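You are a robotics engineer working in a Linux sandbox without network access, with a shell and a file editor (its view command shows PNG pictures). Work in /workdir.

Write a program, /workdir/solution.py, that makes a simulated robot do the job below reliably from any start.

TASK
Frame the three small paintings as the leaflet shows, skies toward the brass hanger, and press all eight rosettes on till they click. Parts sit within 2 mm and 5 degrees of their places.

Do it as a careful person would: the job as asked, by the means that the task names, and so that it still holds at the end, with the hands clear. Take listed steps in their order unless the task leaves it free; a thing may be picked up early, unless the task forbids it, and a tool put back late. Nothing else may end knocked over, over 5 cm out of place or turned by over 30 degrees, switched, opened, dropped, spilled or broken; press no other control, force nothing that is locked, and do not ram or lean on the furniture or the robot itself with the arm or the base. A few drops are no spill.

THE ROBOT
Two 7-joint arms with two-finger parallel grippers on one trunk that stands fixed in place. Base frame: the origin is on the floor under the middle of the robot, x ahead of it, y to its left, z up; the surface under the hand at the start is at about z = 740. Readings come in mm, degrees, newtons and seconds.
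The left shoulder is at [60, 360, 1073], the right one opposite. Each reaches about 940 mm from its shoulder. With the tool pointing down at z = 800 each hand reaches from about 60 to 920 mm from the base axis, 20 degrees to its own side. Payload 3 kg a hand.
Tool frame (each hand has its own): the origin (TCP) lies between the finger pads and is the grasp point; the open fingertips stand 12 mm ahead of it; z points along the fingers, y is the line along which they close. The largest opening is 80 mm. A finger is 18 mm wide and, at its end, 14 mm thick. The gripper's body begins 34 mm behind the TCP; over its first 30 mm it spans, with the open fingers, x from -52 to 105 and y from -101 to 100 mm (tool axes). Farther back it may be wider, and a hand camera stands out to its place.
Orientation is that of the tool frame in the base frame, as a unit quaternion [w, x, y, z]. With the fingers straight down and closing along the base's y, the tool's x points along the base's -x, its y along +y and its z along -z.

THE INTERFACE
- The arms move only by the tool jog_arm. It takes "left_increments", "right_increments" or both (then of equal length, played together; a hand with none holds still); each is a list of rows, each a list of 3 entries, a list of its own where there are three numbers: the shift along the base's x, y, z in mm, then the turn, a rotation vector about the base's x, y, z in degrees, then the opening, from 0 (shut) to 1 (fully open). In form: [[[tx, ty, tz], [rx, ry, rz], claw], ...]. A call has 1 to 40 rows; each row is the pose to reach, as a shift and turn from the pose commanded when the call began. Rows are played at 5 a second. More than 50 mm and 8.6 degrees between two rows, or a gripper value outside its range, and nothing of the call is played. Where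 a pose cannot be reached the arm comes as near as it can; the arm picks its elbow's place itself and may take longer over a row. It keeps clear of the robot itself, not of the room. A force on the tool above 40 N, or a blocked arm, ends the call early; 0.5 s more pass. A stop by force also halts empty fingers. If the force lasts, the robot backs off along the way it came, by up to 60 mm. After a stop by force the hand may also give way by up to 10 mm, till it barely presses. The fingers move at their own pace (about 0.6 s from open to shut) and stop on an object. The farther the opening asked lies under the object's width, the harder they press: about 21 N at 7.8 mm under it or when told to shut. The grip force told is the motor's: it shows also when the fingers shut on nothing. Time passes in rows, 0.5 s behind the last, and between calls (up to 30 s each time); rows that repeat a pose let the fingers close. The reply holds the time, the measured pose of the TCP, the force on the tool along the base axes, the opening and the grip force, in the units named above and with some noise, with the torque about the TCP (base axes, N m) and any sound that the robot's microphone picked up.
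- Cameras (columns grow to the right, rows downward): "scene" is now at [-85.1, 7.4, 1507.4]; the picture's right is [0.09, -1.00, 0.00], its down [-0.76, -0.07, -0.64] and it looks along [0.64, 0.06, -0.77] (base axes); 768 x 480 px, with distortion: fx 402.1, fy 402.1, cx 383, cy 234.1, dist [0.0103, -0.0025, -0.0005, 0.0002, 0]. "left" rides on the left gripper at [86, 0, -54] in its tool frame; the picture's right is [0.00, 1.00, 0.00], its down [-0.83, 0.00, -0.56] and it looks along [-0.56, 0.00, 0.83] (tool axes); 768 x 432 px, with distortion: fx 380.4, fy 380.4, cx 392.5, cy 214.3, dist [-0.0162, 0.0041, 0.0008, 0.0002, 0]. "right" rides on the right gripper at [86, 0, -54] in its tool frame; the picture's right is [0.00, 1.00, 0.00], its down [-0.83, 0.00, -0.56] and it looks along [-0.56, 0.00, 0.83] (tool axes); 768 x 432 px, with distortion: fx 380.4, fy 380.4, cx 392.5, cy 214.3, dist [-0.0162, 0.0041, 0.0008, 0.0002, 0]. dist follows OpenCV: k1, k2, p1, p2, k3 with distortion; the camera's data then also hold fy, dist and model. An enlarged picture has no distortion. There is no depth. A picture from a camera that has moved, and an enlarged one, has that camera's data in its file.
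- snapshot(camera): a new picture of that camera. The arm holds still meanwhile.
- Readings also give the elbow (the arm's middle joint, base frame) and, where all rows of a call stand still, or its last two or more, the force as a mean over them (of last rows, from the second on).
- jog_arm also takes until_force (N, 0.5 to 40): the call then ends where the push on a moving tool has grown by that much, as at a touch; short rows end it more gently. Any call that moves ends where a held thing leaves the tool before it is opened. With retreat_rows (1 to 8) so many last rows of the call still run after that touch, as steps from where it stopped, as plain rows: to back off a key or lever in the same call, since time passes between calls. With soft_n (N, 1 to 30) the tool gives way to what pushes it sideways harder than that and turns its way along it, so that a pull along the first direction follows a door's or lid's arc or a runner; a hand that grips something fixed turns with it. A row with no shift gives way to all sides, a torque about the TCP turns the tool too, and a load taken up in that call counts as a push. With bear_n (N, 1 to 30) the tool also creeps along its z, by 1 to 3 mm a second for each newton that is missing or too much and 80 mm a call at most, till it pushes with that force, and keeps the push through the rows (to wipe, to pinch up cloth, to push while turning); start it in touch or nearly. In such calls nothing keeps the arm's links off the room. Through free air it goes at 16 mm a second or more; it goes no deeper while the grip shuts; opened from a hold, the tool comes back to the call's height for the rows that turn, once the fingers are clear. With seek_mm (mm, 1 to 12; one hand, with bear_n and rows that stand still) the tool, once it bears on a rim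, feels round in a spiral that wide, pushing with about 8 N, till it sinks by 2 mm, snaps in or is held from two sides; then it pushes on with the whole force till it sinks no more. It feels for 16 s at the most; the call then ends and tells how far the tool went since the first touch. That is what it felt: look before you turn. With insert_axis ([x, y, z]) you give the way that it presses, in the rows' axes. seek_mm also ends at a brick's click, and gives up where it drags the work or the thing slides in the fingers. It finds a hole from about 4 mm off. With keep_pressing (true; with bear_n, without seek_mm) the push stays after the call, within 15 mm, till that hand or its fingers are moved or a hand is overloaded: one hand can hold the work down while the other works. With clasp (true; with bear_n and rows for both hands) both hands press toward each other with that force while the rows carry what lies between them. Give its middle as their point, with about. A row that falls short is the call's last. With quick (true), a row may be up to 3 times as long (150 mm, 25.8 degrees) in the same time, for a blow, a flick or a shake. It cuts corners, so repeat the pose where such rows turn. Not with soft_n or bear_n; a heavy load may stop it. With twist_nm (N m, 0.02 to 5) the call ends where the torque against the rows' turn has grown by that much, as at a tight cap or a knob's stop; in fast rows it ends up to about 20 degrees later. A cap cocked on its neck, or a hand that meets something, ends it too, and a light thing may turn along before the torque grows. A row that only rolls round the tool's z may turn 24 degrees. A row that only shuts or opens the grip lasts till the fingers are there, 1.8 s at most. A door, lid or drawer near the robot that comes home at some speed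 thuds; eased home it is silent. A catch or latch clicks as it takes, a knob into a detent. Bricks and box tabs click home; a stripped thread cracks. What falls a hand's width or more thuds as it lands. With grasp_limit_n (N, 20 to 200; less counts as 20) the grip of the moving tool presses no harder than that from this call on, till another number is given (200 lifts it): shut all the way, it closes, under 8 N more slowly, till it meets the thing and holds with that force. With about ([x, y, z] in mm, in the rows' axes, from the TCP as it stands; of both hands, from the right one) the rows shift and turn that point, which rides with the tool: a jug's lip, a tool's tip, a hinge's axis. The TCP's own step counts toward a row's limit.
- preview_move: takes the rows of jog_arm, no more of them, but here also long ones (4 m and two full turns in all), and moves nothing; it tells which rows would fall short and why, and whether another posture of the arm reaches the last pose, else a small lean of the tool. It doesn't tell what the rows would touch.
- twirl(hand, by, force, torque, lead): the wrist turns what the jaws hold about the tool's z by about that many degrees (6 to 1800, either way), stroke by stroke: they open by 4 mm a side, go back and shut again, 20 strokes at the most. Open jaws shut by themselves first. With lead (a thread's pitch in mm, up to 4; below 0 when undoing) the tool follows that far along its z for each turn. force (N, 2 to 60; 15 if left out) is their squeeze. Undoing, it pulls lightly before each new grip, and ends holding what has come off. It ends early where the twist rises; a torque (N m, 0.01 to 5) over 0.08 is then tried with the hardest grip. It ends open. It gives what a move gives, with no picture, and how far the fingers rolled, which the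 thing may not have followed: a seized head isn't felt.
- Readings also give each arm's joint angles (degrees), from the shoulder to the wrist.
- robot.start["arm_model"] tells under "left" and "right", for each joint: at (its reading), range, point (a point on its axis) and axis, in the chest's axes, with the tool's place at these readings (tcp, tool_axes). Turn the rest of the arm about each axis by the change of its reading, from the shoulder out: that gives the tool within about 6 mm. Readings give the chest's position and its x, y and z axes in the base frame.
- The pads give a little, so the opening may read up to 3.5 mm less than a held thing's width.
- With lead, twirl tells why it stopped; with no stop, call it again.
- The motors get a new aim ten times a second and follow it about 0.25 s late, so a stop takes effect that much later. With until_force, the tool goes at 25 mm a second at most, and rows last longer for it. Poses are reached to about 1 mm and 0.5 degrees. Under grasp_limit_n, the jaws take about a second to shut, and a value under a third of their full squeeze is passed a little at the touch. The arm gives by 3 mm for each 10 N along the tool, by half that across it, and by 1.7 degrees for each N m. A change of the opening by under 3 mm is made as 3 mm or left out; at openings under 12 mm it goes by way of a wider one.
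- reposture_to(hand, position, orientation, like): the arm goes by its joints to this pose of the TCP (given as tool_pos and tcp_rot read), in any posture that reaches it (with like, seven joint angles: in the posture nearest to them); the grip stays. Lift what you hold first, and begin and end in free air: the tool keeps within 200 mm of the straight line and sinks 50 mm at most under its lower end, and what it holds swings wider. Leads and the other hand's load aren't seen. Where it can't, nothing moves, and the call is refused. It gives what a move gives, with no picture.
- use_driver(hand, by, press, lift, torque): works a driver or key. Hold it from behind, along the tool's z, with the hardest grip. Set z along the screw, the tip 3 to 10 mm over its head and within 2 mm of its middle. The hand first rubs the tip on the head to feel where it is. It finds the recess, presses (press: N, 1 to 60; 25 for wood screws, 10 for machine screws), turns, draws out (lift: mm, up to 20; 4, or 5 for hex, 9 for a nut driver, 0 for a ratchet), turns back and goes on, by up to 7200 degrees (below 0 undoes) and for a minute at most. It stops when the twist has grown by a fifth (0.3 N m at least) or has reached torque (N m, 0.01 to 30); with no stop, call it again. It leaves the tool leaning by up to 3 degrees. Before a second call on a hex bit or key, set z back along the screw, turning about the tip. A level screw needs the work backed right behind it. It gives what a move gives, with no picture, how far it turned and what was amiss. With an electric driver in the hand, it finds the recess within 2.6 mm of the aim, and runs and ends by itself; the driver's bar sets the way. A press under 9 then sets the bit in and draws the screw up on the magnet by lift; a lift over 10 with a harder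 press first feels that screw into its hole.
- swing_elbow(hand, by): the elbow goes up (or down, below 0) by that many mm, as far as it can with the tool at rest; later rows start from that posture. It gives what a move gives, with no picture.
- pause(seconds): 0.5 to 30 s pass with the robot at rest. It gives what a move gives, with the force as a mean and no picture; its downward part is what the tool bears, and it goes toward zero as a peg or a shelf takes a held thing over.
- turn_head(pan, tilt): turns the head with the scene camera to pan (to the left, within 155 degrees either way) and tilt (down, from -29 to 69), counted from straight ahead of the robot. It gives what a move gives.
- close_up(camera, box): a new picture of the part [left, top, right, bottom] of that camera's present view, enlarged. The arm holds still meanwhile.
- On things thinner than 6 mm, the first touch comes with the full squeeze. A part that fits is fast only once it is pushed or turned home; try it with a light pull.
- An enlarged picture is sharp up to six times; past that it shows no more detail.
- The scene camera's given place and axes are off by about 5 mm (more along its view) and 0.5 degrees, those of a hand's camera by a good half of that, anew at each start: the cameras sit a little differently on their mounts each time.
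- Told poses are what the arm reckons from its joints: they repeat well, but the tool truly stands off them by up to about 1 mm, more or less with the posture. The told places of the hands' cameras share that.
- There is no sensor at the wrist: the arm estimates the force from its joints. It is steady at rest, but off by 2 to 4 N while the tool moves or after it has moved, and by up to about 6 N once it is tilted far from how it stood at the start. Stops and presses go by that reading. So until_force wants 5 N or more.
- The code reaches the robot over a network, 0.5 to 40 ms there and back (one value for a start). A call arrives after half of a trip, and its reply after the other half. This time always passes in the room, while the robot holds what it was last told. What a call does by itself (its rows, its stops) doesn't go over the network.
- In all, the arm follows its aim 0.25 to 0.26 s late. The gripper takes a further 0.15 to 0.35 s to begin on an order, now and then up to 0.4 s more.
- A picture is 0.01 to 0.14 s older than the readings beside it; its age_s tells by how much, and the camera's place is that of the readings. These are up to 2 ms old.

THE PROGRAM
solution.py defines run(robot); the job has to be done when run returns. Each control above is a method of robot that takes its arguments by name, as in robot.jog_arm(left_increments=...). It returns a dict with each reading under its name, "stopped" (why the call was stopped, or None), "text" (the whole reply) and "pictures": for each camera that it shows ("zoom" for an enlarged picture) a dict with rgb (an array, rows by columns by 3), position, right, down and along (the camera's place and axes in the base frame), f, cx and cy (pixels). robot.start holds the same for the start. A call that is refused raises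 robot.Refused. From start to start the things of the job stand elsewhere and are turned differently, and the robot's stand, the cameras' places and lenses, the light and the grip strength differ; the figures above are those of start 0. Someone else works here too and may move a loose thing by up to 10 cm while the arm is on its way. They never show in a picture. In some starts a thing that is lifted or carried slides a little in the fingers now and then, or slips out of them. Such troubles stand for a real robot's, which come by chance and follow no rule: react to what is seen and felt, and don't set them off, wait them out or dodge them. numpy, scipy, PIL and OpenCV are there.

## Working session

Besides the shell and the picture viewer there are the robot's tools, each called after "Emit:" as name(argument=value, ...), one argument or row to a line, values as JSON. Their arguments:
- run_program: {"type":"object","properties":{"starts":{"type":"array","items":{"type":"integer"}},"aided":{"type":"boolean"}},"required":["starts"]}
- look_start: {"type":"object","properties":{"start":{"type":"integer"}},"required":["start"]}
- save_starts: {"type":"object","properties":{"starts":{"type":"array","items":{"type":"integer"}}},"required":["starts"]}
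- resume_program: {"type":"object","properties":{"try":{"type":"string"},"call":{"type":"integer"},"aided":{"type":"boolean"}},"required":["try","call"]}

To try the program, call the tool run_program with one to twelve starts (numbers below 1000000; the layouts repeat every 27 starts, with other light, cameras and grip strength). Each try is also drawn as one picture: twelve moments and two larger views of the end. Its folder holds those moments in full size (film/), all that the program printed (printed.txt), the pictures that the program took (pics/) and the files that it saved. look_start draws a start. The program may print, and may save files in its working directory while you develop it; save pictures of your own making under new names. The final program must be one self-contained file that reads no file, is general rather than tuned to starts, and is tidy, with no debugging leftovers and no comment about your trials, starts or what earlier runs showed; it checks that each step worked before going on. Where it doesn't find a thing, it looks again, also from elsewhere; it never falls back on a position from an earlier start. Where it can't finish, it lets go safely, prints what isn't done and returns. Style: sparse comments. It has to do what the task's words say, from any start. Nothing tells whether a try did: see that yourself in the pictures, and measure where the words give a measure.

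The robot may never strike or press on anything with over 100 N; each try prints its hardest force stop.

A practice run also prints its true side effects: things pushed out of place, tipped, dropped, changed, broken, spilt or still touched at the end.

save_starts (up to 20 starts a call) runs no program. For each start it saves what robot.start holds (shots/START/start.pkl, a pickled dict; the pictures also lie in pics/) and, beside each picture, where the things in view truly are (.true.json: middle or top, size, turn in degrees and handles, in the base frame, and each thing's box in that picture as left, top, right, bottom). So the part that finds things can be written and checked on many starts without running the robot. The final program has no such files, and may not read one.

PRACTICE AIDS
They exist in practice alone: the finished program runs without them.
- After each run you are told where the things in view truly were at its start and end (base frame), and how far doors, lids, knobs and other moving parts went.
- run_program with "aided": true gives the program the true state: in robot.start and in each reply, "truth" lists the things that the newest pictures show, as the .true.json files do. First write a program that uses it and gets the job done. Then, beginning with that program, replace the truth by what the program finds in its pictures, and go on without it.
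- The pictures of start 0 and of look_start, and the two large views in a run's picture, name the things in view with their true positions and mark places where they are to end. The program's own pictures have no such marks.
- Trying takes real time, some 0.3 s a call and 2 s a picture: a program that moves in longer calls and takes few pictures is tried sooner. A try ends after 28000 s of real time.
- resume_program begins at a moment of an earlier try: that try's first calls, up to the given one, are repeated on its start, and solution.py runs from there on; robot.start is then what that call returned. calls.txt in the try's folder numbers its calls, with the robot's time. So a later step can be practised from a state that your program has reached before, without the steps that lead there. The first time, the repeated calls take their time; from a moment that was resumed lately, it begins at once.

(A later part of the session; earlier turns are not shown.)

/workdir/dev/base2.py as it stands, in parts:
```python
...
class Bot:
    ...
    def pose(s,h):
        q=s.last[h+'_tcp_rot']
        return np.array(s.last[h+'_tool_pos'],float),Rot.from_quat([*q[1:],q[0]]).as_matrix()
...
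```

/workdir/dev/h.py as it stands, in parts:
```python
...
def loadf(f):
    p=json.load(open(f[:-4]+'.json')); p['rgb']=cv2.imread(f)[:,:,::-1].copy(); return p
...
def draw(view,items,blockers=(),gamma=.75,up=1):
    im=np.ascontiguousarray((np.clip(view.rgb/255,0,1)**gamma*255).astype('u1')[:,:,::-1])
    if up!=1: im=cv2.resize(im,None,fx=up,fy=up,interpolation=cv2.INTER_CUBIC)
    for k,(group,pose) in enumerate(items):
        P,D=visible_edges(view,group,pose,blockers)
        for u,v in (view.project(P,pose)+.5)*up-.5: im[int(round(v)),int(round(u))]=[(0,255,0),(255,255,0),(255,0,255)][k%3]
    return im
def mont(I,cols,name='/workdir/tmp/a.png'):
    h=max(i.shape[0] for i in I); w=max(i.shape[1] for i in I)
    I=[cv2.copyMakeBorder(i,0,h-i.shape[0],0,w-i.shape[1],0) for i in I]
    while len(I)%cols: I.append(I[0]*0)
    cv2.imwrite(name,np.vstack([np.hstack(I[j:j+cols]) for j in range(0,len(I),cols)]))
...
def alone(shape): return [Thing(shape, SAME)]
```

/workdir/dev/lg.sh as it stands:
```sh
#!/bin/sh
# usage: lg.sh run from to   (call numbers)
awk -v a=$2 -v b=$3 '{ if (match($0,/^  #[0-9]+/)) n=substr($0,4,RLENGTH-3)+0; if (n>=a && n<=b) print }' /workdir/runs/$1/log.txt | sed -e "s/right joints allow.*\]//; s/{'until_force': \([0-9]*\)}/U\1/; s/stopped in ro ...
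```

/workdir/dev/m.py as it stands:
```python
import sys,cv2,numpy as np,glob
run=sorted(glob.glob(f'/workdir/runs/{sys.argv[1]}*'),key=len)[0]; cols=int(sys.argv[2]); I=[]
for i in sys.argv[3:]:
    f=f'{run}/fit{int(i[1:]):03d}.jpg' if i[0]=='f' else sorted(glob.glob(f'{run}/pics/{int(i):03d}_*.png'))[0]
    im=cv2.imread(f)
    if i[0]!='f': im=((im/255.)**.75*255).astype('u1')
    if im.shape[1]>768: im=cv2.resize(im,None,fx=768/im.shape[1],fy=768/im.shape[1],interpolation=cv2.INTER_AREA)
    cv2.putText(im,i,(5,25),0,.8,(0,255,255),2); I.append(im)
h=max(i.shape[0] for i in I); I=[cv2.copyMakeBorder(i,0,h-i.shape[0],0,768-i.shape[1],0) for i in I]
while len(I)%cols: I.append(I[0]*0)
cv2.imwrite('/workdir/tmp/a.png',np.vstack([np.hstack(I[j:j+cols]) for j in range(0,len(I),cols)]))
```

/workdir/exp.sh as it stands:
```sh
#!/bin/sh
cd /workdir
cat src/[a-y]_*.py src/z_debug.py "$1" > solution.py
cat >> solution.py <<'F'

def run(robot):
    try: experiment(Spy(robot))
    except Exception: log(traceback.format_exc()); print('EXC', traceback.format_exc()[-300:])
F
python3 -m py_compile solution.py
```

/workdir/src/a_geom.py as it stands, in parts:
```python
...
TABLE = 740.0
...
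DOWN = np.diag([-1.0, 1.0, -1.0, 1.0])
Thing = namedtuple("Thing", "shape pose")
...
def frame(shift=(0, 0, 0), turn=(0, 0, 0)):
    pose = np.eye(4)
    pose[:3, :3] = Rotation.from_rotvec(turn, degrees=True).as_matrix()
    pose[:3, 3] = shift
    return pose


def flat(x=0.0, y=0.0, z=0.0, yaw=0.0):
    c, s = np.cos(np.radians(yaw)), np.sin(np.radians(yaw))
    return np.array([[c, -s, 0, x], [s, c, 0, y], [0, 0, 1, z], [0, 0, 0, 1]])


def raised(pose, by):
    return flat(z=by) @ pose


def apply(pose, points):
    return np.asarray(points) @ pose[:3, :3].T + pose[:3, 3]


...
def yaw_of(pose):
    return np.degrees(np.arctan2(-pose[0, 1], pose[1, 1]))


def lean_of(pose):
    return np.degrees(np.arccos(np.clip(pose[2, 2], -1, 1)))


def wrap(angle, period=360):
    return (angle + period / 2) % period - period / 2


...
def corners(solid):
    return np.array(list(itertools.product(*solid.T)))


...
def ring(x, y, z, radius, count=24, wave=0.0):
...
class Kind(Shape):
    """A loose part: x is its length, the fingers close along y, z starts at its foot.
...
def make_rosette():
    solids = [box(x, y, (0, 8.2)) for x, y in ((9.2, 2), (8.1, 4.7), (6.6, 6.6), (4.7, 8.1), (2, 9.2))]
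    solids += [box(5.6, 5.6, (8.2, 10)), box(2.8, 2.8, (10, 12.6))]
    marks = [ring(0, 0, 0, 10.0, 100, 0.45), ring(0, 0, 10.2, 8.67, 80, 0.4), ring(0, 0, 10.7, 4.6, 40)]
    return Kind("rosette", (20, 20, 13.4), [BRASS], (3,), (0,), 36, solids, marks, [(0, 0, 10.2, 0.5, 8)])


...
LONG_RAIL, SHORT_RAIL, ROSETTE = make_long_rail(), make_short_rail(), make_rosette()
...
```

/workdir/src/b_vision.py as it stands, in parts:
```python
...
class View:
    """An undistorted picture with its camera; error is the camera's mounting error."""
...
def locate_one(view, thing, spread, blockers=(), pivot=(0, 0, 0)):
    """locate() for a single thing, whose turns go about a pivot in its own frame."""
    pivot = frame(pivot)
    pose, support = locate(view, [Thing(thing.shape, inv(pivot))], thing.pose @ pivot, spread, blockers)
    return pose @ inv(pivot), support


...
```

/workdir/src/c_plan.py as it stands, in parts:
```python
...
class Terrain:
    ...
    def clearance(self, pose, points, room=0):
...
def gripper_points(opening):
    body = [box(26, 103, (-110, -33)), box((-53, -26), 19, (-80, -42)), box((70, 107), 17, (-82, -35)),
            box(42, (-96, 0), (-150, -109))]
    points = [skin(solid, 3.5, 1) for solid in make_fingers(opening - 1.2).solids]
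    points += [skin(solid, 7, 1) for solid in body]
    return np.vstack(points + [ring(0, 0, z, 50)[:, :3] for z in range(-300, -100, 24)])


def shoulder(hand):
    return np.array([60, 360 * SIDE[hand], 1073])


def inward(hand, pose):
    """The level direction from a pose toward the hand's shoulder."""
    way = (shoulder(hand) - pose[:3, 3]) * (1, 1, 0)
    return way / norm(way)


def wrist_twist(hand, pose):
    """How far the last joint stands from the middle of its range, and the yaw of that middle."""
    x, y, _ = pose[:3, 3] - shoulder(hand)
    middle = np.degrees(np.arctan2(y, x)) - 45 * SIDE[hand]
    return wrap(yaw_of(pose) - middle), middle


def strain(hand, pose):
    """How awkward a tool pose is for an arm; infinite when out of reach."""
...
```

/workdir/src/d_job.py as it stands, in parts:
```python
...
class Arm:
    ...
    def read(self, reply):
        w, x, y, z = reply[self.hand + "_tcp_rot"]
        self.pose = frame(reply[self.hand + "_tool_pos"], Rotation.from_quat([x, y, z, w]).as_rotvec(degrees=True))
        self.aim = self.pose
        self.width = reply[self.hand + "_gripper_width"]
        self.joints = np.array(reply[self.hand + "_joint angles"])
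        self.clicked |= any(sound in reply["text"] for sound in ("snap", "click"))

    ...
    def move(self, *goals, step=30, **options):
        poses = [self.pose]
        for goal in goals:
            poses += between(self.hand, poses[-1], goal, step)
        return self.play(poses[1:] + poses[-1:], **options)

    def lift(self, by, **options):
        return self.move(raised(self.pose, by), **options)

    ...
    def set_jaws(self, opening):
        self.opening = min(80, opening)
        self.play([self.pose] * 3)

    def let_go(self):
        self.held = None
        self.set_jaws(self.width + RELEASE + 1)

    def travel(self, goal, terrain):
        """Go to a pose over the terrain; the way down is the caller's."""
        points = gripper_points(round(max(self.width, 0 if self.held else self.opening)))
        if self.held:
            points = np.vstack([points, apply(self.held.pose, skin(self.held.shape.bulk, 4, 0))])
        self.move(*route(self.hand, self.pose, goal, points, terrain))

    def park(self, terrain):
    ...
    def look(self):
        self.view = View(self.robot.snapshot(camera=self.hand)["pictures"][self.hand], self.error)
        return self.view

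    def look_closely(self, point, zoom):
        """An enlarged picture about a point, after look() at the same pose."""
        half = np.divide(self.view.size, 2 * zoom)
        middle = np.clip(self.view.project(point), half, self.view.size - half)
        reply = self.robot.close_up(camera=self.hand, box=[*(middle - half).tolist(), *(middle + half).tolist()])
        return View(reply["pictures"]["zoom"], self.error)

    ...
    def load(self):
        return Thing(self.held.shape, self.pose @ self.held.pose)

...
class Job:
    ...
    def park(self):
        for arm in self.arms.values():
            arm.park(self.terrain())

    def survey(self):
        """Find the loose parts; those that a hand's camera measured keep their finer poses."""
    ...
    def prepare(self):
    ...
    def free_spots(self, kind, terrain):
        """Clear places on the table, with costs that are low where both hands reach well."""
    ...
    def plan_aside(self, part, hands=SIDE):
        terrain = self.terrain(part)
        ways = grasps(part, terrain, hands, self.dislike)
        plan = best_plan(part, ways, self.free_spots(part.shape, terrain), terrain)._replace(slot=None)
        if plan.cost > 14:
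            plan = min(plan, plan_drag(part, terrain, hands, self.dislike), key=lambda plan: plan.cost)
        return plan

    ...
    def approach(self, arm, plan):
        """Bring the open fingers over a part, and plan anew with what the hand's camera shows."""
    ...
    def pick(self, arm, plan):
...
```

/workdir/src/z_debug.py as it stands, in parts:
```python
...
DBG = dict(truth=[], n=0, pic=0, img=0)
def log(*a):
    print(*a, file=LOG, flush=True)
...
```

View /workdir/tmp/a.png

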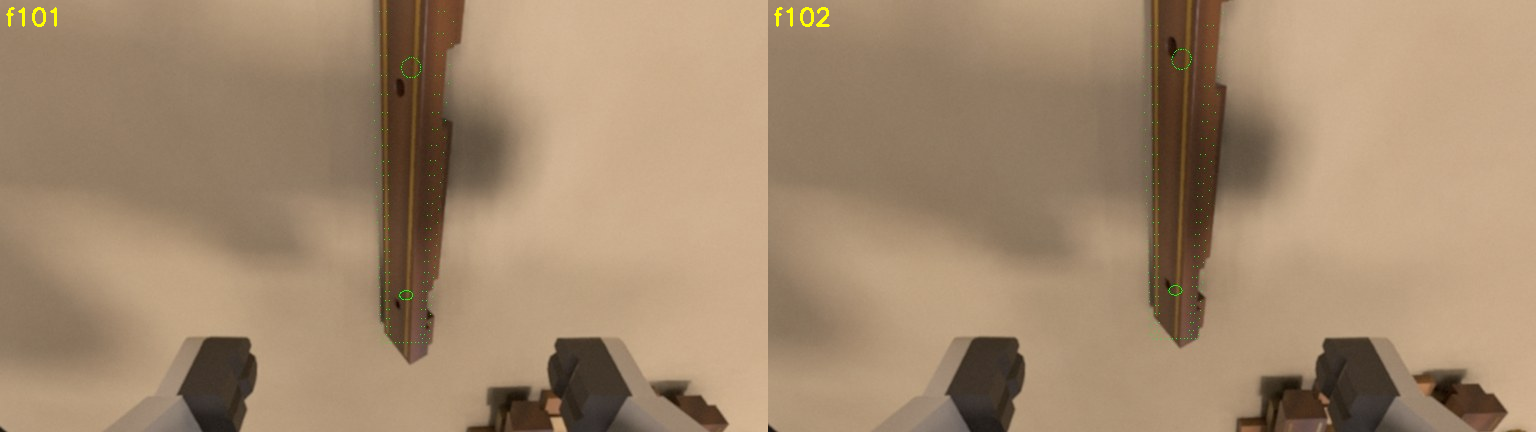

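```bash
cd /workdir; cat > exp/e20.py <<'E'

def experiment(robot):
    job = Job(robot); job.prepare(); job.survey()
    rng = np.random.default_rng(int(job.loose[0].pose[0, 3]))
    todo = [p for p in job.loose if p.shape is ROSETTE][:8] + [p for p in job.loose if p.shape in (SHORT_RAIL, LONG_RAIL)]
    angles = {ROSETTE: [(70, 0), (85, 0), (100, 0), (115, 0), (130, 0), (70, 50), (100, 30), (115, 20)], SHORT_RAIL: [(28, 0), (50, 0), (85, 0), (125, 0)], LONG_RAIL: [(50, 0), (95, 0)]}
    for part in todo:
        try:
            part = min((p for p in job.loose if p.shape is part.shape), key=lambda p: norm((p.pose - part.pose)[:2, 3]))
            plan = job.plan_aside(part)
            if plan.cost > 12: continue
            arm = job.arms[plan.grasp.hand]
            for a in job.arms.values():
                if a is not arm: a.park(job.terrain())
            plan = job.approach(arm, plan)
            if plan.grasp.grip is None: continue
            job.pick(arm, plan)
            ang, extra = angles[part.shape].pop(0)
            terrain = job.terrain()
            spots = job.free_spots(part.shape, terrain)
            best = None
            for cost, spot in spots:
                out = -inward(arm.hand, spot.pose)
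                bearing = np.degrees(np.arctan2(out[1], out[0]))
                if part.shape is not ROSETTE and abs(wrap(yaw_of(spot.pose) - bearing - 90, 180)) > 30: continue
                if part.shape is not ROSETTE: bearing += wrap(yaw_of(spot.pose) - bearing - 90, 180)
                for tw in ((0,) if part.shape is ROSETTE else (90, -90)):
                    tool = flat(*spot.pose[:2, 3], TABLE + 14, bearing) @ frame(turn=(0, -ang, 0)) @ flat(yaw=tw) @ DOWN
                    for _ in range(3):
                        pts = np.vstack([gripper_points(30), apply(arm.held.pose, corners(part.shape.bulk))])
                        tool = raised(tool, 3 - terrain.clearance(tool, pts, 5))
                    tool = raised(tool, extra)
                    c = cost + strain(arm.hand, tool) + tool[2, 3] / 30 + max(0, 620 - norm(spot.pose[:2, 3] - shoulder(arm.hand)[:2])) / 40
                    if best is None or c < best[0]: best = c, tool, spot
            try:
                arm.travel(raised(best[1], 10), terrain); arm.move(best[1])
            except Setback as e:
                log('SETBACK', e)
            ld = arm.load().pose
            log('RELEASE', part.shape.name, ang, 'lean', lean_of(ld), 'at', apply(ld, (0, 0, 7)), 'joints', arm.joints)
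            arm.let_go(); arm.lift(40)
            job.loose.append(best[2])
            up = flat(*best[2].pose[:2, 3], TABLE + 130, wrist_twist(arm.hand, best[2].pose)[1]) @ DOWN
            arm.opening = 80; arm.travel(up, job.terrain()); arm.look()
            c = [t for t in DBG['truth'] if part.shape.name.split()[0] in t['name']]
            if not c: log('NOT SEEN'); continue
            t = min(c, key=lambda t: norm(np.array(t['centre'][:2]) - ld[:2, 3]))
            log('LANDED', DBG['n'], t)
            up = flat(*t['centre'][:2], TABLE + 90, t['yaw'] + (0 if abs(wrap(t['yaw'] - yaw_of(up))) < 90 else 180) if part.shape is not ROSETTE else yaw_of(up)) @ DOWN
            arm.travel(up, job.terrain()); arm.look()
            if part.shape is ROSETTE: arm.look_closely(t['centre'], 4)
            log('LOOKED', DBG['n'])
            job.loose[-1] = Thing(part.shape, flat(*t['centre'][:2], TABLE + 5, t['yaw']))
        except Setback as e:
            log('SETBACK', e)
            arm.held = None; arm.set_jaws(80); arm.lift(80)
    job.survey()
    log('SCENE', pickle.dump(dict(scene_error=job.scene_error, board=job.board, leaflet=job.leaflet, errors={h: a.error for h, a in job.arms.items()}), open('state.pkl', 'wb')))
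E
./exp.sh exp/e20.py
```

```text
(no output)
```

Emit:
run_program(
  starts=[1,2,6],
  aided=true,
)

```text
start 1: the program ran to its end; ended at 128 s after 67 calls; force stops 0; side effects: none; picture: runs/017_start1/film.png
truly, at the start (base frame, mm): small hill painting middle [868.0, -358.0, 744.0], turned 98.0 degrees; small field painting middle [499.0, -421.0, 744.0], turned 152.0 degrees; small moor painting middle [477.0, -274.0, 744.0], turned 24.0 degrees; long frame rail middle [458.0, 284.0, 749.0], turned -2.0 degrees; long frame rail middle [455.0, 98.0, 749.0], turned -62.0 degrees; short frame rail middle [697.0, 150.0, 749.0], turned 4.0 degrees; short frame rail middle [786.0, 238.0, 749.0], turned 15.0 degrees; short frame rail middle [821.0, 356.0, 749.0], turned 7.0 degrees; short frame rail middle [527.0, 411.0, 749.0], turned 92.0 degrees; brass rosette middle [565.0, -134.0, 747.0], turned 168.0 degrees; brass rosette middle [562.0, -262.0, 747.0], turned 157.0 degrees; brass rosette middle [678.0, -198.0, 747.0], turned 128.0 degrees; brass rosette middle [759.0, -417.0, 747.0], turned -11.0 degrees; brass rosette middle [727.0, -246.0, 747.0], turned -122.0 degrees; brass rosette middle [588.0, -361.0, 747.0], turned 59.0 degrees; brass rosette middle [786.0, -283.0, 747.0], turned 80.0 degrees
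truly, at the end (base frame, mm): small field painting middle [499.0, -421.0, 744.0], turned 152.0 degrees; small moor painting middle [477.0, -274.0, 744.0], turned 24.0 degrees; long frame rail middle [458.0, 284.0, 749.0], turned -2.0 degrees; long frame rail middle [455.0, 98.0, 749.0], turned -62.0 degrees; short frame rail middle [697.0, 150.0, 749.0], turned 4.0 degrees; short frame rail middle [786.0, 238.0, 749.0], turned 15.0 degrees; short frame rail middle [821.0, 356.0, 749.0], turned 7.0 degrees; short frame rail middle [527.0, 411.0, 749.0], turned 92.0 degrees; brass rosette middle [565.0, -134.0, 747.0], turned 168.0 degrees; brass rosette middle [562.0, -262.0, 747.0], turned 157.0 degrees; brass rosette middle [678.0, -198.0, 747.0], turned 128.0 degrees; brass rosette middle [538.0, 162.0, 750.0], turned 171.0 degrees; brass rosette middle [727.0, -246.0, 747.0], turned -122.0 degrees; brass rosette middle [538.0, 63.0, 747.0], turned -81.0 degrees; brass rosette middle [786.0, -109.0, 747.0], turned 18.0 degrees; frame back board middle [675.0, -20.0, 757.0], turned -90.0 degrees
EXC , in move
    return self.play(poses[1:] + poses[-1:], **options)
           ~~~~~~~~~^^^^^^^^^^^^^^^^^^^^^^^^^^^^^^^^^^^
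  File "solution.py", line 791, in play
    raise Setback(f"the {self.hand} arm did not get there: {reply['stopped']}")
<run_path>.Setback: the right arm did not get there: None

start 2: the program ran to its end; ended at 162 s after 89 calls; force stops 0; side effects: none; picture: runs/017_start2/film.png
truly, at the start (base frame, mm): small hill painting middle [877.0, -354.0, 744.0], turned -84.0 degrees; small field painting middle [495.0, -392.0, 744.0], turned -40.0 degrees; small moor painting middle [447.0, -125.0, 744.0], turned 126.0 degrees; long frame rail middle [496.0, 350.0, 749.0], turned -172.0 degrees; long frame rail middle [494.0, 114.0, 749.0], turned -104.0 degrees; short frame rail middle [663.0, 187.0, 749.0], turned -1.0 degrees; short frame rail middle [726.0, 235.0, 749.0], turned 3.0 degrees; short frame rail middle [749.0, 380.0, 749.0], turned -77.0 degrees; short frame rail middle [864.0, 437.0, 749.0], turned 134.0 degrees; brass rosette middle [334.0, -170.0, 747.0], turned -95.0 degrees; brass rosette middle [670.0, -201.0, 747.0], turned -151.0 degrees; brass rosette middle [816.0, -29.0, 747.0], turned -156.0 degrees; brass rosette middle [640.0, -442.0, 747.0], turned 105.0 degrees; brass rosette middle [624.0, -184.0, 747.0], turned -125.0 degrees; brass rosette middle [796.0, -481.0, 747.0], turned 133.0 degrees; brass rosette middle [588.0, -225.0, 747.0], turned 1.0 degrees
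truly, at the end (base frame, mm): small hill painting middle [877.0, -354.0, 744.0], turned -84.0 degrees; small field painting middle [495.0, -392.0, 744.0], turned -40.0 degrees; small moor painting middle [447.0, -125.0, 744.0], turned 126.0 degrees; long frame rail middle [496.0, 350.0, 749.0], turned -172.0 degrees; long frame rail middle [494.0, 114.0, 749.0], turned -104.0 degrees; short frame rail middle [663.0, 187.0, 749.0], turned -1.0 degrees; short frame rail middle [726.0, 235.0, 749.0], turned 3.0 degrees; short frame rail middle [749.0, 380.0, 749.0], turned -77.0 degrees; short frame rail middle [864.0, 437.0, 749.0], turned 134.0 degrees; brass rosette middle [334.0, -170.0, 747.0], turned -95.0 degrees; brass rosette middle [670.0, -201.0, 747.0], turned -151.0 degrees; brass rosette middle [589.0, 106.0, 747.0], turned -61.0 degrees; brass rosette middle [447.0, 127.0, 747.0], turned -76.0 degrees; brass rosette middle [624.0, -184.0, 747.0], turned -125.0 degrees; brass rosette middle [514.0, 49.0, 747.0], turned 14.0 degrees; brass rosette middle [588.0, -225.0, 747.0], turned 1.0 degrees
EXC , in move
    return self.play(poses[1:] + poses[-1:], **options)
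           ~~~~~~~~~^^^^^^^^^^^^^^^^^^^^^^^^^^^^^^^^^^^
  File "solution.py", line 791, in play
    raise Setback(f"the {self.hand} arm did not get there: {reply['stopped']}")
<run_path>.Setback: the right arm did not get there: None

start 6: the program ran to its end; ended at 130 s after 67 calls; force stops 0; side effects: none; picture: runs/017_start6/film.png
truly, at the start (base frame, mm): small hill painting middle [441.0, -339.0, 744.0], turned -127.0 degrees; small field painting middle [918.0, -364.0, 744.0], turned 128.0 degrees; small moor painting middle [503.0, -42.0, 744.0], turned 153.0 degrees; long frame rail middle [569.0, 304.0, 749.0], turned -89.0 degrees; long frame rail middle [613.0, 305.0, 749.0], turned -90.0 degrees; short frame rail middle [751.0, 163.0, 749.0], turned 170.0 degrees; short frame rail middle [703.0, 335.0, 749.0], turned 70.0 degrees; short frame rail middle [896.0, 322.0, 749.0], turned -146.0 degrees; short frame rail middle [484.0, 367.0, 749.0], turned -89.0 degrees; brass rosette middle [755.0, -223.0, 747.0], turned 0.0 degrees; brass rosette middle [791.0, -334.0, 747.0], turned -16.0 degrees; brass rosette middle [597.0, -366.0, 747.0], turned -40.0 degrees; brass rosette middle [689.0, -311.0, 747.0], turned -32.0 degrees; brass rosette middle [533.0, -241.0, 747.0], turned 63.0 degrees; brass rosette middle [486.0, -499.0, 747.0], turned 149.0 degrees; brass rosette middle [648.0, -344.0, 747.0], turned -172.0 degrees
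truly, at the end (base frame, mm): small hill painting middle [441.0, -339.0, 744.0], turned -127.0 degrees; small field painting middle [918.0, -364.0, 744.0], turned 128.0 degrees; small moor painting middle [503.0, -42.0, 744.0], turned 153.0 degrees; long frame rail middle [569.0, 304.0, 749.0], turned -89.0 degrees; long frame rail middle [613.0, 305.0, 749.0], turned -90.0 degrees; short frame rail middle [751.0, 163.0, 749.0], turned 170.0 degrees; short frame rail middle [703.0, 335.0, 749.0], turned 70.0 degrees; short frame rail middle [896.0, 322.0, 749.0], turned -146.0 degrees; short frame rail middle [484.0, 367.0, 749.0], turned -89.0 degrees; brass rosette middle [546.0, 24.0, 747.0], turned -167.0 degrees; brass rosette middle [597.0, -366.0, 747.0], turned -40.0 degrees; brass rosette middle [689.0, -311.0, 747.0], turned -32.0 degrees; brass rosette middle [533.0, -241.0, 747.0], turned 63.0 degrees; brass rosette middle [423.0, -43.0, 747.0], turned 157.0 degrees; brass rosette middle [648.0, -344.0, 747.0], turned -172.0 degrees; brass rosette middle [458.0, -219.0, 747.0], turned -11.0 degrees
EXC , in move
    return self.play(poses[1:] + poses[-1:], **options)
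           ~~~~~~~~~^^^^^^^^^^^^^^^^^^^^^^^^^^^^^^^^^^^
  File "solution.py", line 791, in play
    raise Setback(f"the {self.hand} arm did not get there: {reply['stopped']}")
<run_path>.Setback: the right arm did not get there: None
```

```bash
cd /workdir; for s in 1 2 6; do grep -h "RELEASE\|LANDED\|SETBACK\|NOT SEEN\|LOOKED" runs/017_start$s/log.txt | sed "s/'name': //; s/'size': [^]]*], //" | cut -c1-170; done; dev/lg.sh 017_start2 78 90 420 | grep "#"
```

```text
SETBACK the right arm did not get there: None
RELEASE rosette 70 lean 62.60167686274285 at [581.89  98.21 843.67] joints [109.8  80.9 -69.1 113.1 163.6  39.3 -93. ]
LANDED 49 {'brass rosette', 'centre': [538.0, 162.0, 750.0], 'yaw': 171.0, 'tilt': 87, 'foot_top_z': [736.0, 763.0]}
LOOKED 52
SETBACK the right arm did not get there: None
RELEASE rosette 85 lean 78.00947565394777 at [541.78  67.21 864.67] joints [ -16.1   46.9   52.1  126.1  163.6   46.9 -208.4]
SETBACK the right arm did not get there: None
SETBACK the right arm did not get there: None
RELEASE rosette 70 lean 59.05145104447266 at [488.47  63.3  838.68] joints [ 121.2   69.7  -67.6  131.2  163.7   45.4 -103.3]
LANDED 49 {'brass rosette', 'centre': [514.0, 49.0, 747.0], 'yaw': 14.0, 'tilt': 145, 'foot_top_z': [734.0, 760.0]}
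LOOKED 52
SETBACK the right arm did not get there: None
RELEASE rosette 85 lean 46.37879145696407 at [552.61 101.05 844.16] joints [121.4  98.7 -73.9 114.6 163.4  31.9 -68.2]
LANDED 67 {'brass rosette', 'centre': [589.0, 106.0, 747.0], 'yaw': -61.0, 'tilt': 146, 'foot_top_z': [734.0, 761.0]}
LOOKED 70
RELEASE rosette 100 lean 100.02943925230944 at [433.72 157.49 865.44] joints [  14.2   46.1   34.3  131.   162.8   85.4 -200.6]
SETBACK the right arm did not get there: None
SETBACK the right arm did not get there: None
RELEASE rosette 70 lean 60.510082126552106 at [566.59  41.53 833.72] joints [120.2  98.8 -72.9 123.4 164.1  44.9 -71.9]
LANDED 48 {'brass rosette', 'centre': [546.0, 24.0, 747.0], 'yaw': -167.0, 'tilt': 145, 'foot_top_z': [734.0, 760.0]}
LOOKED 51
SETBACK the right arm did not get there: None
RELEASE rosette 85 lean 80.36036900472928 at [533.78  47.57 857.38] joints [ -17.5   46.5   51.2  130.3  163.6   53.4 -208.7]
SETBACK the right arm did not get there: None
 #78 jog_ r n3 [-0.23 -0.51 0.6 ] -> [637.1, -443.6, 755.5] w 18.2 F [0.5, -0.4, 0.4] t 142.6 
 #79 jog_ r n3 [ 0. 0. 12.] -> [636.9, -443.5, 767.8] w 18.2 F [1.2, -0.4, -2.2] t 143.7 
 #82 jog_ r n26 [-178.36 511.64 105.08] -> [458.6, 67.5, 873.2] w 18.2 F [2.6, 1.9, -0.8] t 149.9 
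 #83 jog_ r n5 [-28.6 82.5 -0.59] -> [430.8, 150.1, 873.0] w 18.2 F [4.3, -0.6, -1.3] t 151.5 
 #84 jog_ r n2 [ -0.8 -0.1 -10.39] -> [429.6, 150.2, 862.1] w 18.2 F [3.8, 0.2, -0.5] t 152.4 
 #85 jog_ r n3 [0. 0. 0.] -> [429.7, 150.2, 862.1] w 23.2 F [3.6, 0.1, -0.3] t 153.9 heard: thud
 #86 jog_ r n3 [ 0. 0. 40.] -> [429.9, 150.5, 902.1] w 23.2 F [0.9, 0.1, -2.2] t 155.0 
 #87 jog_ r n26 [ 0.1 -0.5 -32.1] -> [428.2, 149.7, 878.4] w 80.1 F [1.2, -0.5, -0.9] t 160.5 
 #88 jog_ r n3 [0. 0. 0.] -> [428.5, 149.4, 878.0] w 80.1 F [1.5, -0.2, 0.1] t 161.6 
 #89 jog_ r n4 [ 0. 0. 80.] -> [427.4, 148.2, 894.2] w 80.1 F [0.0, -0.5, -0.6] t 162.3 
```

```bash
cd /workdir; python3 - <<'E'
import pickle,numpy as np
s=pickle.load(open('shots/0/start.pkl','rb'))
m=s['arm_model']['right']
for k,v in m.items():
    if isinstance(v,list) and isinstance(v[0],dict):
        for j in v: print(j)
    else: print(k,v)
print([k for k in s])
E
ls dev; python3 dev/m.py 017_start1 2 52 53 ; ls runs/017_start1/pics | grep png | tail -9;  ls runs/017_start2/pics | grep png | tail -12; ls runs/017_start6/pics | grep png | tail -9
```

```text
at [8.41, -15.47, 7.34, 148.96, 2.72, 46.42, 13.55]
range [[-164.0, 164.0], [-99.0, 99.0], [-164.0, 164.0], [6.0, 174.0], [-164.0, 164.0], [-33.0, 179.0], [-209.0, 119.0]]
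point [[60.0, -360.0, 0.0], [60.0, -360.0, 0.0], [-23.4, -372.3, 304.5], [53.1, -350.4, 326.4], [377.7, -267.7, 121.4], [377.7, -267.7, 121.4], [463.3, -246.9, 14.4]]
axis [[0.0, 0.0, 1.0], [-0.1463, 0.9892, 0.0], [-0.2639, -0.039, 0.9638], [-0.2669, 0.9631, -0.0341], [0.7041, 0.1707, -0.6893], [-0.2354, 0.9719, 0.0003], [0.0001, 0.0003, -1.0]]
slides [False, False, False, False, False, False, False]
tcp [463.3, -246.9, -85.6]
tool_axes [[-1.0, -0.0011, -0.0001], [-0.0011, 1.0, 0.0003], [0.0001, 0.0003, -1.0]]
['stopped', 'text', 'time', 'left_tool_pos', 'left_tcp_rot', 'left_force', 'left_moment', 'left_gripper_width', 'left_finger_force', 'left_joint angles', 'left_elbow', 'right_tool_pos', 'right_tcp_rot', 'right_force', 'right_moment', 'right_gripper_width', 'right_finger_force', 'right_joint angles', 'right_elbow', 'chest position', 'chest axes', 'head pan, tilt', 'pictures', 'arm_model']
base.py
base2.py
h.py
lg.sh
m.py
mb.py
mont.py
st.py
t1.py
t2.py
t3.py
t4.py
t5.py
t6.py
t7.py
t8.py
u1.py
u10.py
u11.py
u12.py
u13.py
u14.py
u2.py
u3.py
u4.py
u5.py
u6.py
u7.py
u8.py
u9.py
052_right.png
053_zoom.png
061_right.png
063_right.png
064_zoom.png
067_right.png
070_right.png
075_right.png
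076_zoom.png
064_zoom.png
067_right.png
070_right.png
075_right.png
076_zoom.png
083_right.png
085_right.png
086_zoom.png
090_right.png
093_right.png
098_right.png
099_zoom.png
052_right.png
053_zoom.png
060_right.png
062_right.png
063_zoom.png
066_right.png
069_right.png
074_right.png
075_zoom.png
```

```bash
cd /workdir; ls runs/017_start1/pics | grep png | tr '\n' ' '; echo; ls runs/017_start2/pics | grep png | tr '\n' ' '; python3 - <<'E'
import cv2,numpy as np
I=[cv2.imread(f'/workdir/runs/017_start{s}/pics/{n}.png') for s,n in((1,'063_right'),(1,'064_zoom'),(2,'063_right'),(2,'064_zoom'),(2,'086_zoom'),(6,'063_zoom'))]
I=[cv2.resize(((i/255.)**.75*255).astype('u1'),(640,360),interpolation=cv2.INTER_AREA) for i in I]
cv2.imwrite('tmp/a.png',np.vstack([np.hstack(I[j:j+2]) for j in(0,2,4)]))
E
```

```text
000_left.png 000_right.png 000_scene.png 008_zoom.png 009_zoom.png 010_zoom.png 014_left.png 017_left.png 019_left.png 028_right.png 031_right.png 033_right.png 039_zoom.png 040_zoom.png 041_zoom.png 044_right.png 047_right.png 052_right.png 053_zoom.png 061_right.png 063_right.png 064_zoom.png 067_right.png 070_right.png 075_right.png 076_zoom.png 
000_left.png 000_right.png 000_scene.png 008_zoom.png 009_zoom.png 010_zoom.png 014_left.png 017_left.png 019_left.png 028_right.png 031_right.png 033_right.png 039_zoom.png 040_zoom.png 041_zoom.png 044_right.png 047_right.png 052_right.png 053_zoom.png 061_right.png 063_right.png 064_zoom.png 067_right.png 070_right.png 075_right.png 076_zoom.png 083_right.png 085_right.png 086_zoom.png 090_right.png 093_right.png 098_right.png 099_zoom.png 
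```

View /workdir/tmp/a.png

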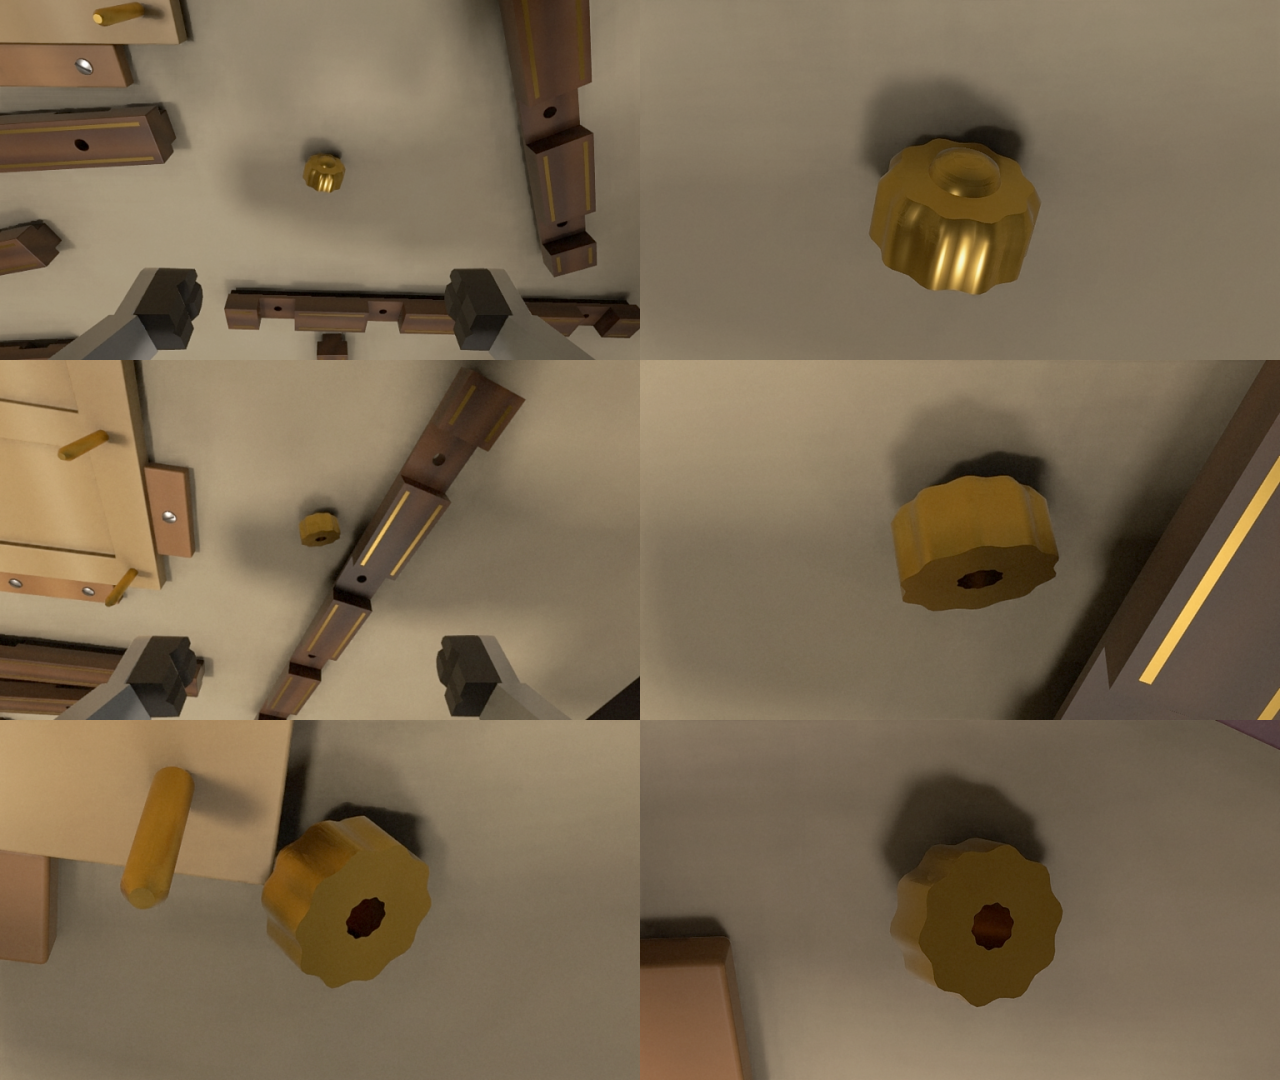

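```bash
cd /workdir; cat dev/h.py | head -40; cat > dev/v1.py <<'E'
import sys,time,json,pickle
sys.path.insert(0,'/workdir/dev')
exec(open('/workdir/src/a_geom.py').read()+open('/workdir/src/b_vision.py').read())
from PIL import Image
np.set_printoptions(precision=2,suppress=True,linewidth=200)
def pic(run,name):
    d=json.load(open(f'/workdir/runs/{run}/pics/{name}.json')); d['rgb']=np.array(Image.open(f'/workdir/runs/{run}/pics/{name}.png').convert('RGB')); return d
print({k:v for k,v in pic('017_start1','064_zoom').items() if k!='rgb'})
E
python3 dev/v1.py
```

```text
import sys,json,glob,time,os
src=''.join(open(f).read() for f in sorted(glob.glob('/workdir/src/[a-y]_*.py')))
exec(compile(src,'core','exec'))
np.set_printoptions(precision=2,suppress=True,linewidth=200)
def loadf(f):
    p=json.load(open(f[:-4]+'.json')); p['rgb']=cv2.imread(f)[:,:,::-1].copy(); return p
def load(run,i):
    run=glob.glob(f'/workdir/runs/{run}*')[0] if not os.path.isdir(f'/workdir/runs/{run}') else f'/workdir/runs/{run}'
    return loadf(sorted(glob.glob(f'{run}/pics/{int(i):03d}_*.png'))[0])
def draw(view,items,blockers=(),gamma=.75,up=1):
    im=np.ascontiguousarray((np.clip(view.rgb/255,0,1)**gamma*255).astype('u1')[:,:,::-1])
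    if up!=1: im=cv2.resize(im,None,fx=up,fy=up,interpolation=cv2.INTER_CUBIC)
    for k,(group,pose) in enumerate(items):
        P,D=visible_edges(view,group,pose,blockers)
        for u,v in (view.project(P,pose)+.5)*up-.5: im[int(round(v)),int(round(u))]=[(0,255,0),(255,255,0),(255,0,255)][k%3]
    return im
def mont(I,cols,name='/workdir/tmp/a.png'):
    h=max(i.shape[0] for i in I); w=max(i.shape[1] for i in I)
    I=[cv2.copyMakeBorder(i,0,h-i.shape[0],0,w-i.shape[1],0) for i in I]
    while len(I)%cols: I.append(I[0]*0)
    cv2.imwrite(name,np.vstack([np.hstack(I[j:j+cols]) for j in range(0,len(I),cols)]))
def p6(T): return np.r_[T[:3,3],turn_of(T)]
def kind_of(t):
    n=t['name']
    return HILL if 'hill' in n else FIELD if 'field' in n else MOOR if 'moor' in n else LONG_RAIL if 'long' in n else SHORT_RAIL if 'short' in n else ROSETTE if 'rosette' in n else None
def true_thing(t):
    k=kind_of(t); return Thing(k,flat(t['centre'][0],t['centre'][1],TABLE,t['yaw']+(90 if k in PAINTINGS else 18 if k is ROSETTE else 0)))
def alone(shape): return [Thing(shape, SAME)]
{'position': [539.8, 78.0, 884.6], 'right': [-0.9998, -0.0187, 0.0051], 'down': [-0.0126, 0.8268, 0.5625], 'along': [-0.0149, 0.5623, -0.8268], 'f': 1518.3, 'cx': 391.6, 'cy': 288.9, 'age_s': 0.027}
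```

```bash
cd /workdir; python3 - <<'E'
s=open('src/a_geom.py').read()
s=s.replace('''ring(0, 0, 10.7, 4.6, 40)]
    return Kind("rosette"''','''ring(0, 0, 10.7, 4.6, 40),
             ring(0, 0, 0, 2.75, 24)]
    return Kind("rosette"''')
open('src/a_geom.py','w').write(s)
E
cat > dev/v1.py <<'E'
exec(open('/workdir/dev/h.py').read())
S=[('017_start1',63,64,(538,162,750),87),('017_start2',63,64,(514,49,747),145),('017_start2',85,86,(589,106,747),146),('017_start6',62,63,(546,24,747),145),('017_start1',44,None,(759,-417,747),0)]
I=[]
for run,a,b,c,tilt in S:
  for pic in (a,b):
    if pic is None: continue
    view=View(load(run,pic)); c=np.array(c,float); t0=time.time()
    mid=flat(z=-6)
    res=[]
    for lean,az in [(0,0)]+[(l,a) for l in (87,145) for a in range(0,360,30)]:
        pose=flat(c[0]+5,c[1]-6,748,az)@frame(turn=(lean,0,0))@mid
        p,q=locate_one(view,Thing(ROSETTE,pose),(10,10,10,12,18,19) if lean else (13,13,.3,.2,.2,19),pivot=(0,0,6))
        res.append((q,lean,az,lean_of(p),apply(p,(0,0,6.7)),p))
    up=res[0][0]; res.sort(key=lambda r:-r[0])
    print(run,pic,tilt,'upright %.2f'%up,[('%.2f'%r[0],r[1],r[2],round(r[3])) for r in res[:5]],res[0][4]-c,'%.1fs'%(time.time()-t0))
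    if pic==b: I.append(draw(view,[(alone(ROSETTE),res[0][5])]))
mont(I,2)
view=View(load('016_start4',299))
for f in sorted(glob.glob('runs/016_start4/pics/*_left.png'))[-3:]:
    view=View(loadf(f)); res=[];t0=time.time()
    for roll in (0,57,-57,90,-90,180):
        pose=flat(538,325,750,86)@frame(turn=(roll,0,0))@flat(z=-9)
        p,q=locate_one(view,Thing(SHORT_RAIL,pose),(20,14,14,16,6,6),pivot=(0,0,9))
        res.append('%d: %.2f %d %s'%(roll,q,lean_of(p),apply(p,(0,0,9)).round()))
    print(res,'%.1fs'%(time.time()-t0))
E
python3 dev/v1.py
```

```text
017_start1 63 87 upright 0.46 [('0.73', 87, 0, 87), ('0.71', 87, 330, 87), ('0.62', 145, 330, 160), ('0.60', 145, 180, 137), ('0.56', 145, 150, 141)] [ 0.71  2.16 -1.07] 0.8s
017_start1 64 87 upright 0.37 [('0.81', 87, 0, 87), ('0.53', 145, 330, 147), ('0.45', 145, 60, 148), ('0.45', 87, 270, 82), ('0.43', 145, 300, 146)] [ 0.51  2.17 -0.73] 1.3s
017_start2 63 145 upright 0.35 [('0.88', 145, 30, 144), ('0.86', 145, 0, 144), ('0.84', 145, 60, 144), ('0.55', 87, 90, 85), ('0.54', 87, 180, 90)] [ 3.26  0.17 -0.22] 0.8s
017_start2 64 145 upright 0.29 [('0.87', 145, 0, 145), ('0.86', 145, 60, 145), ('0.85', 145, 30, 145), ('0.44', 87, 90, 85), ('0.42', 87, 120, 84)] [3.08 0.04 0.21] 1.5s
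017_start2 85 146 upright 0.31 [('0.81', 145, 90, 145), ('0.80', 145, 120, 145), ('0.80', 145, 60, 145), ('0.79', 145, 30, 144), ('0.60', 145, 150, 145)] [ 2.95  0.51 -0.58] 0.7s
017_start2 86 146 upright 0.32 [('0.86', 145, 120, 145), ('0.86', 145, 60, 145), ('0.86', 145, 90, 145), ('0.41', 145, 240, 148), ('0.40', 87, 270, 87)] [3.   0.33 0.26] 1.2s
017_start6 62 145 upright 0.36 [('0.90', 145, 120, 145), ('0.89', 145, 180, 145), ('0.89', 145, 90, 145), ('0.89', 145, 150, 145), ('0.86', 145, 60, 145)] [-2.61  0.75 -0.87] 0.7s
017_start6 63 145 upright 0.32 [('0.78', 145, 120, 145), ('0.77', 145, 150, 144), ('0.54', 145, 180, 145), ('0.42', 145, 30, 152), ('0.40', 145, 90, 149)] [-2.82  1.12 -0.94] 1.3s
017_start1 44 0 upright 0.86 [('0.86', 0, 0, 0), ('0.67', 145, 30, 146), ('0.66', 145, 120, 145), ('0.65', 145, 90, 145), ('0.60', 145, 60, 155)] [-2.05  0.7   1.47] 0.7s
['0: 0.53 1 [546. 337. 741.]', '57: 0.58 44 [549. 342. 742.]', '-57: 0.84 57 [549. 325. 752.]', '90: 0.54 100 [547. 345. 760.]', '-90: 0.61 96 [545. 319. 734.]', '180: 0.41 166 [548. 328. 760.]'] 0.4s
['0: 0.51 2 [546. 337. 740.]', '57: 0.58 45 [549. 334. 746.]', '-57: 0.79 56 [549. 325. 752.]', '90: 0.66 90 [547. 340. 740.]', '-90: 0.59 89 [545. 318. 741.]', '180: 0.52 173 [546. 337. 745.]'] 0.4s
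['0: 0.52 18 [541. 314. 745.]', '57: 0.49 53 [540. 308. 757.]', '-57: 0.83 56 [544. 329. 752.]', '90: 0.60 91 [540. 308. 753.]', '-90: 0.66 91 [542. 316. 746.]', '180: 0.53 176 [539. 319. 745.]'] 0.4s
```

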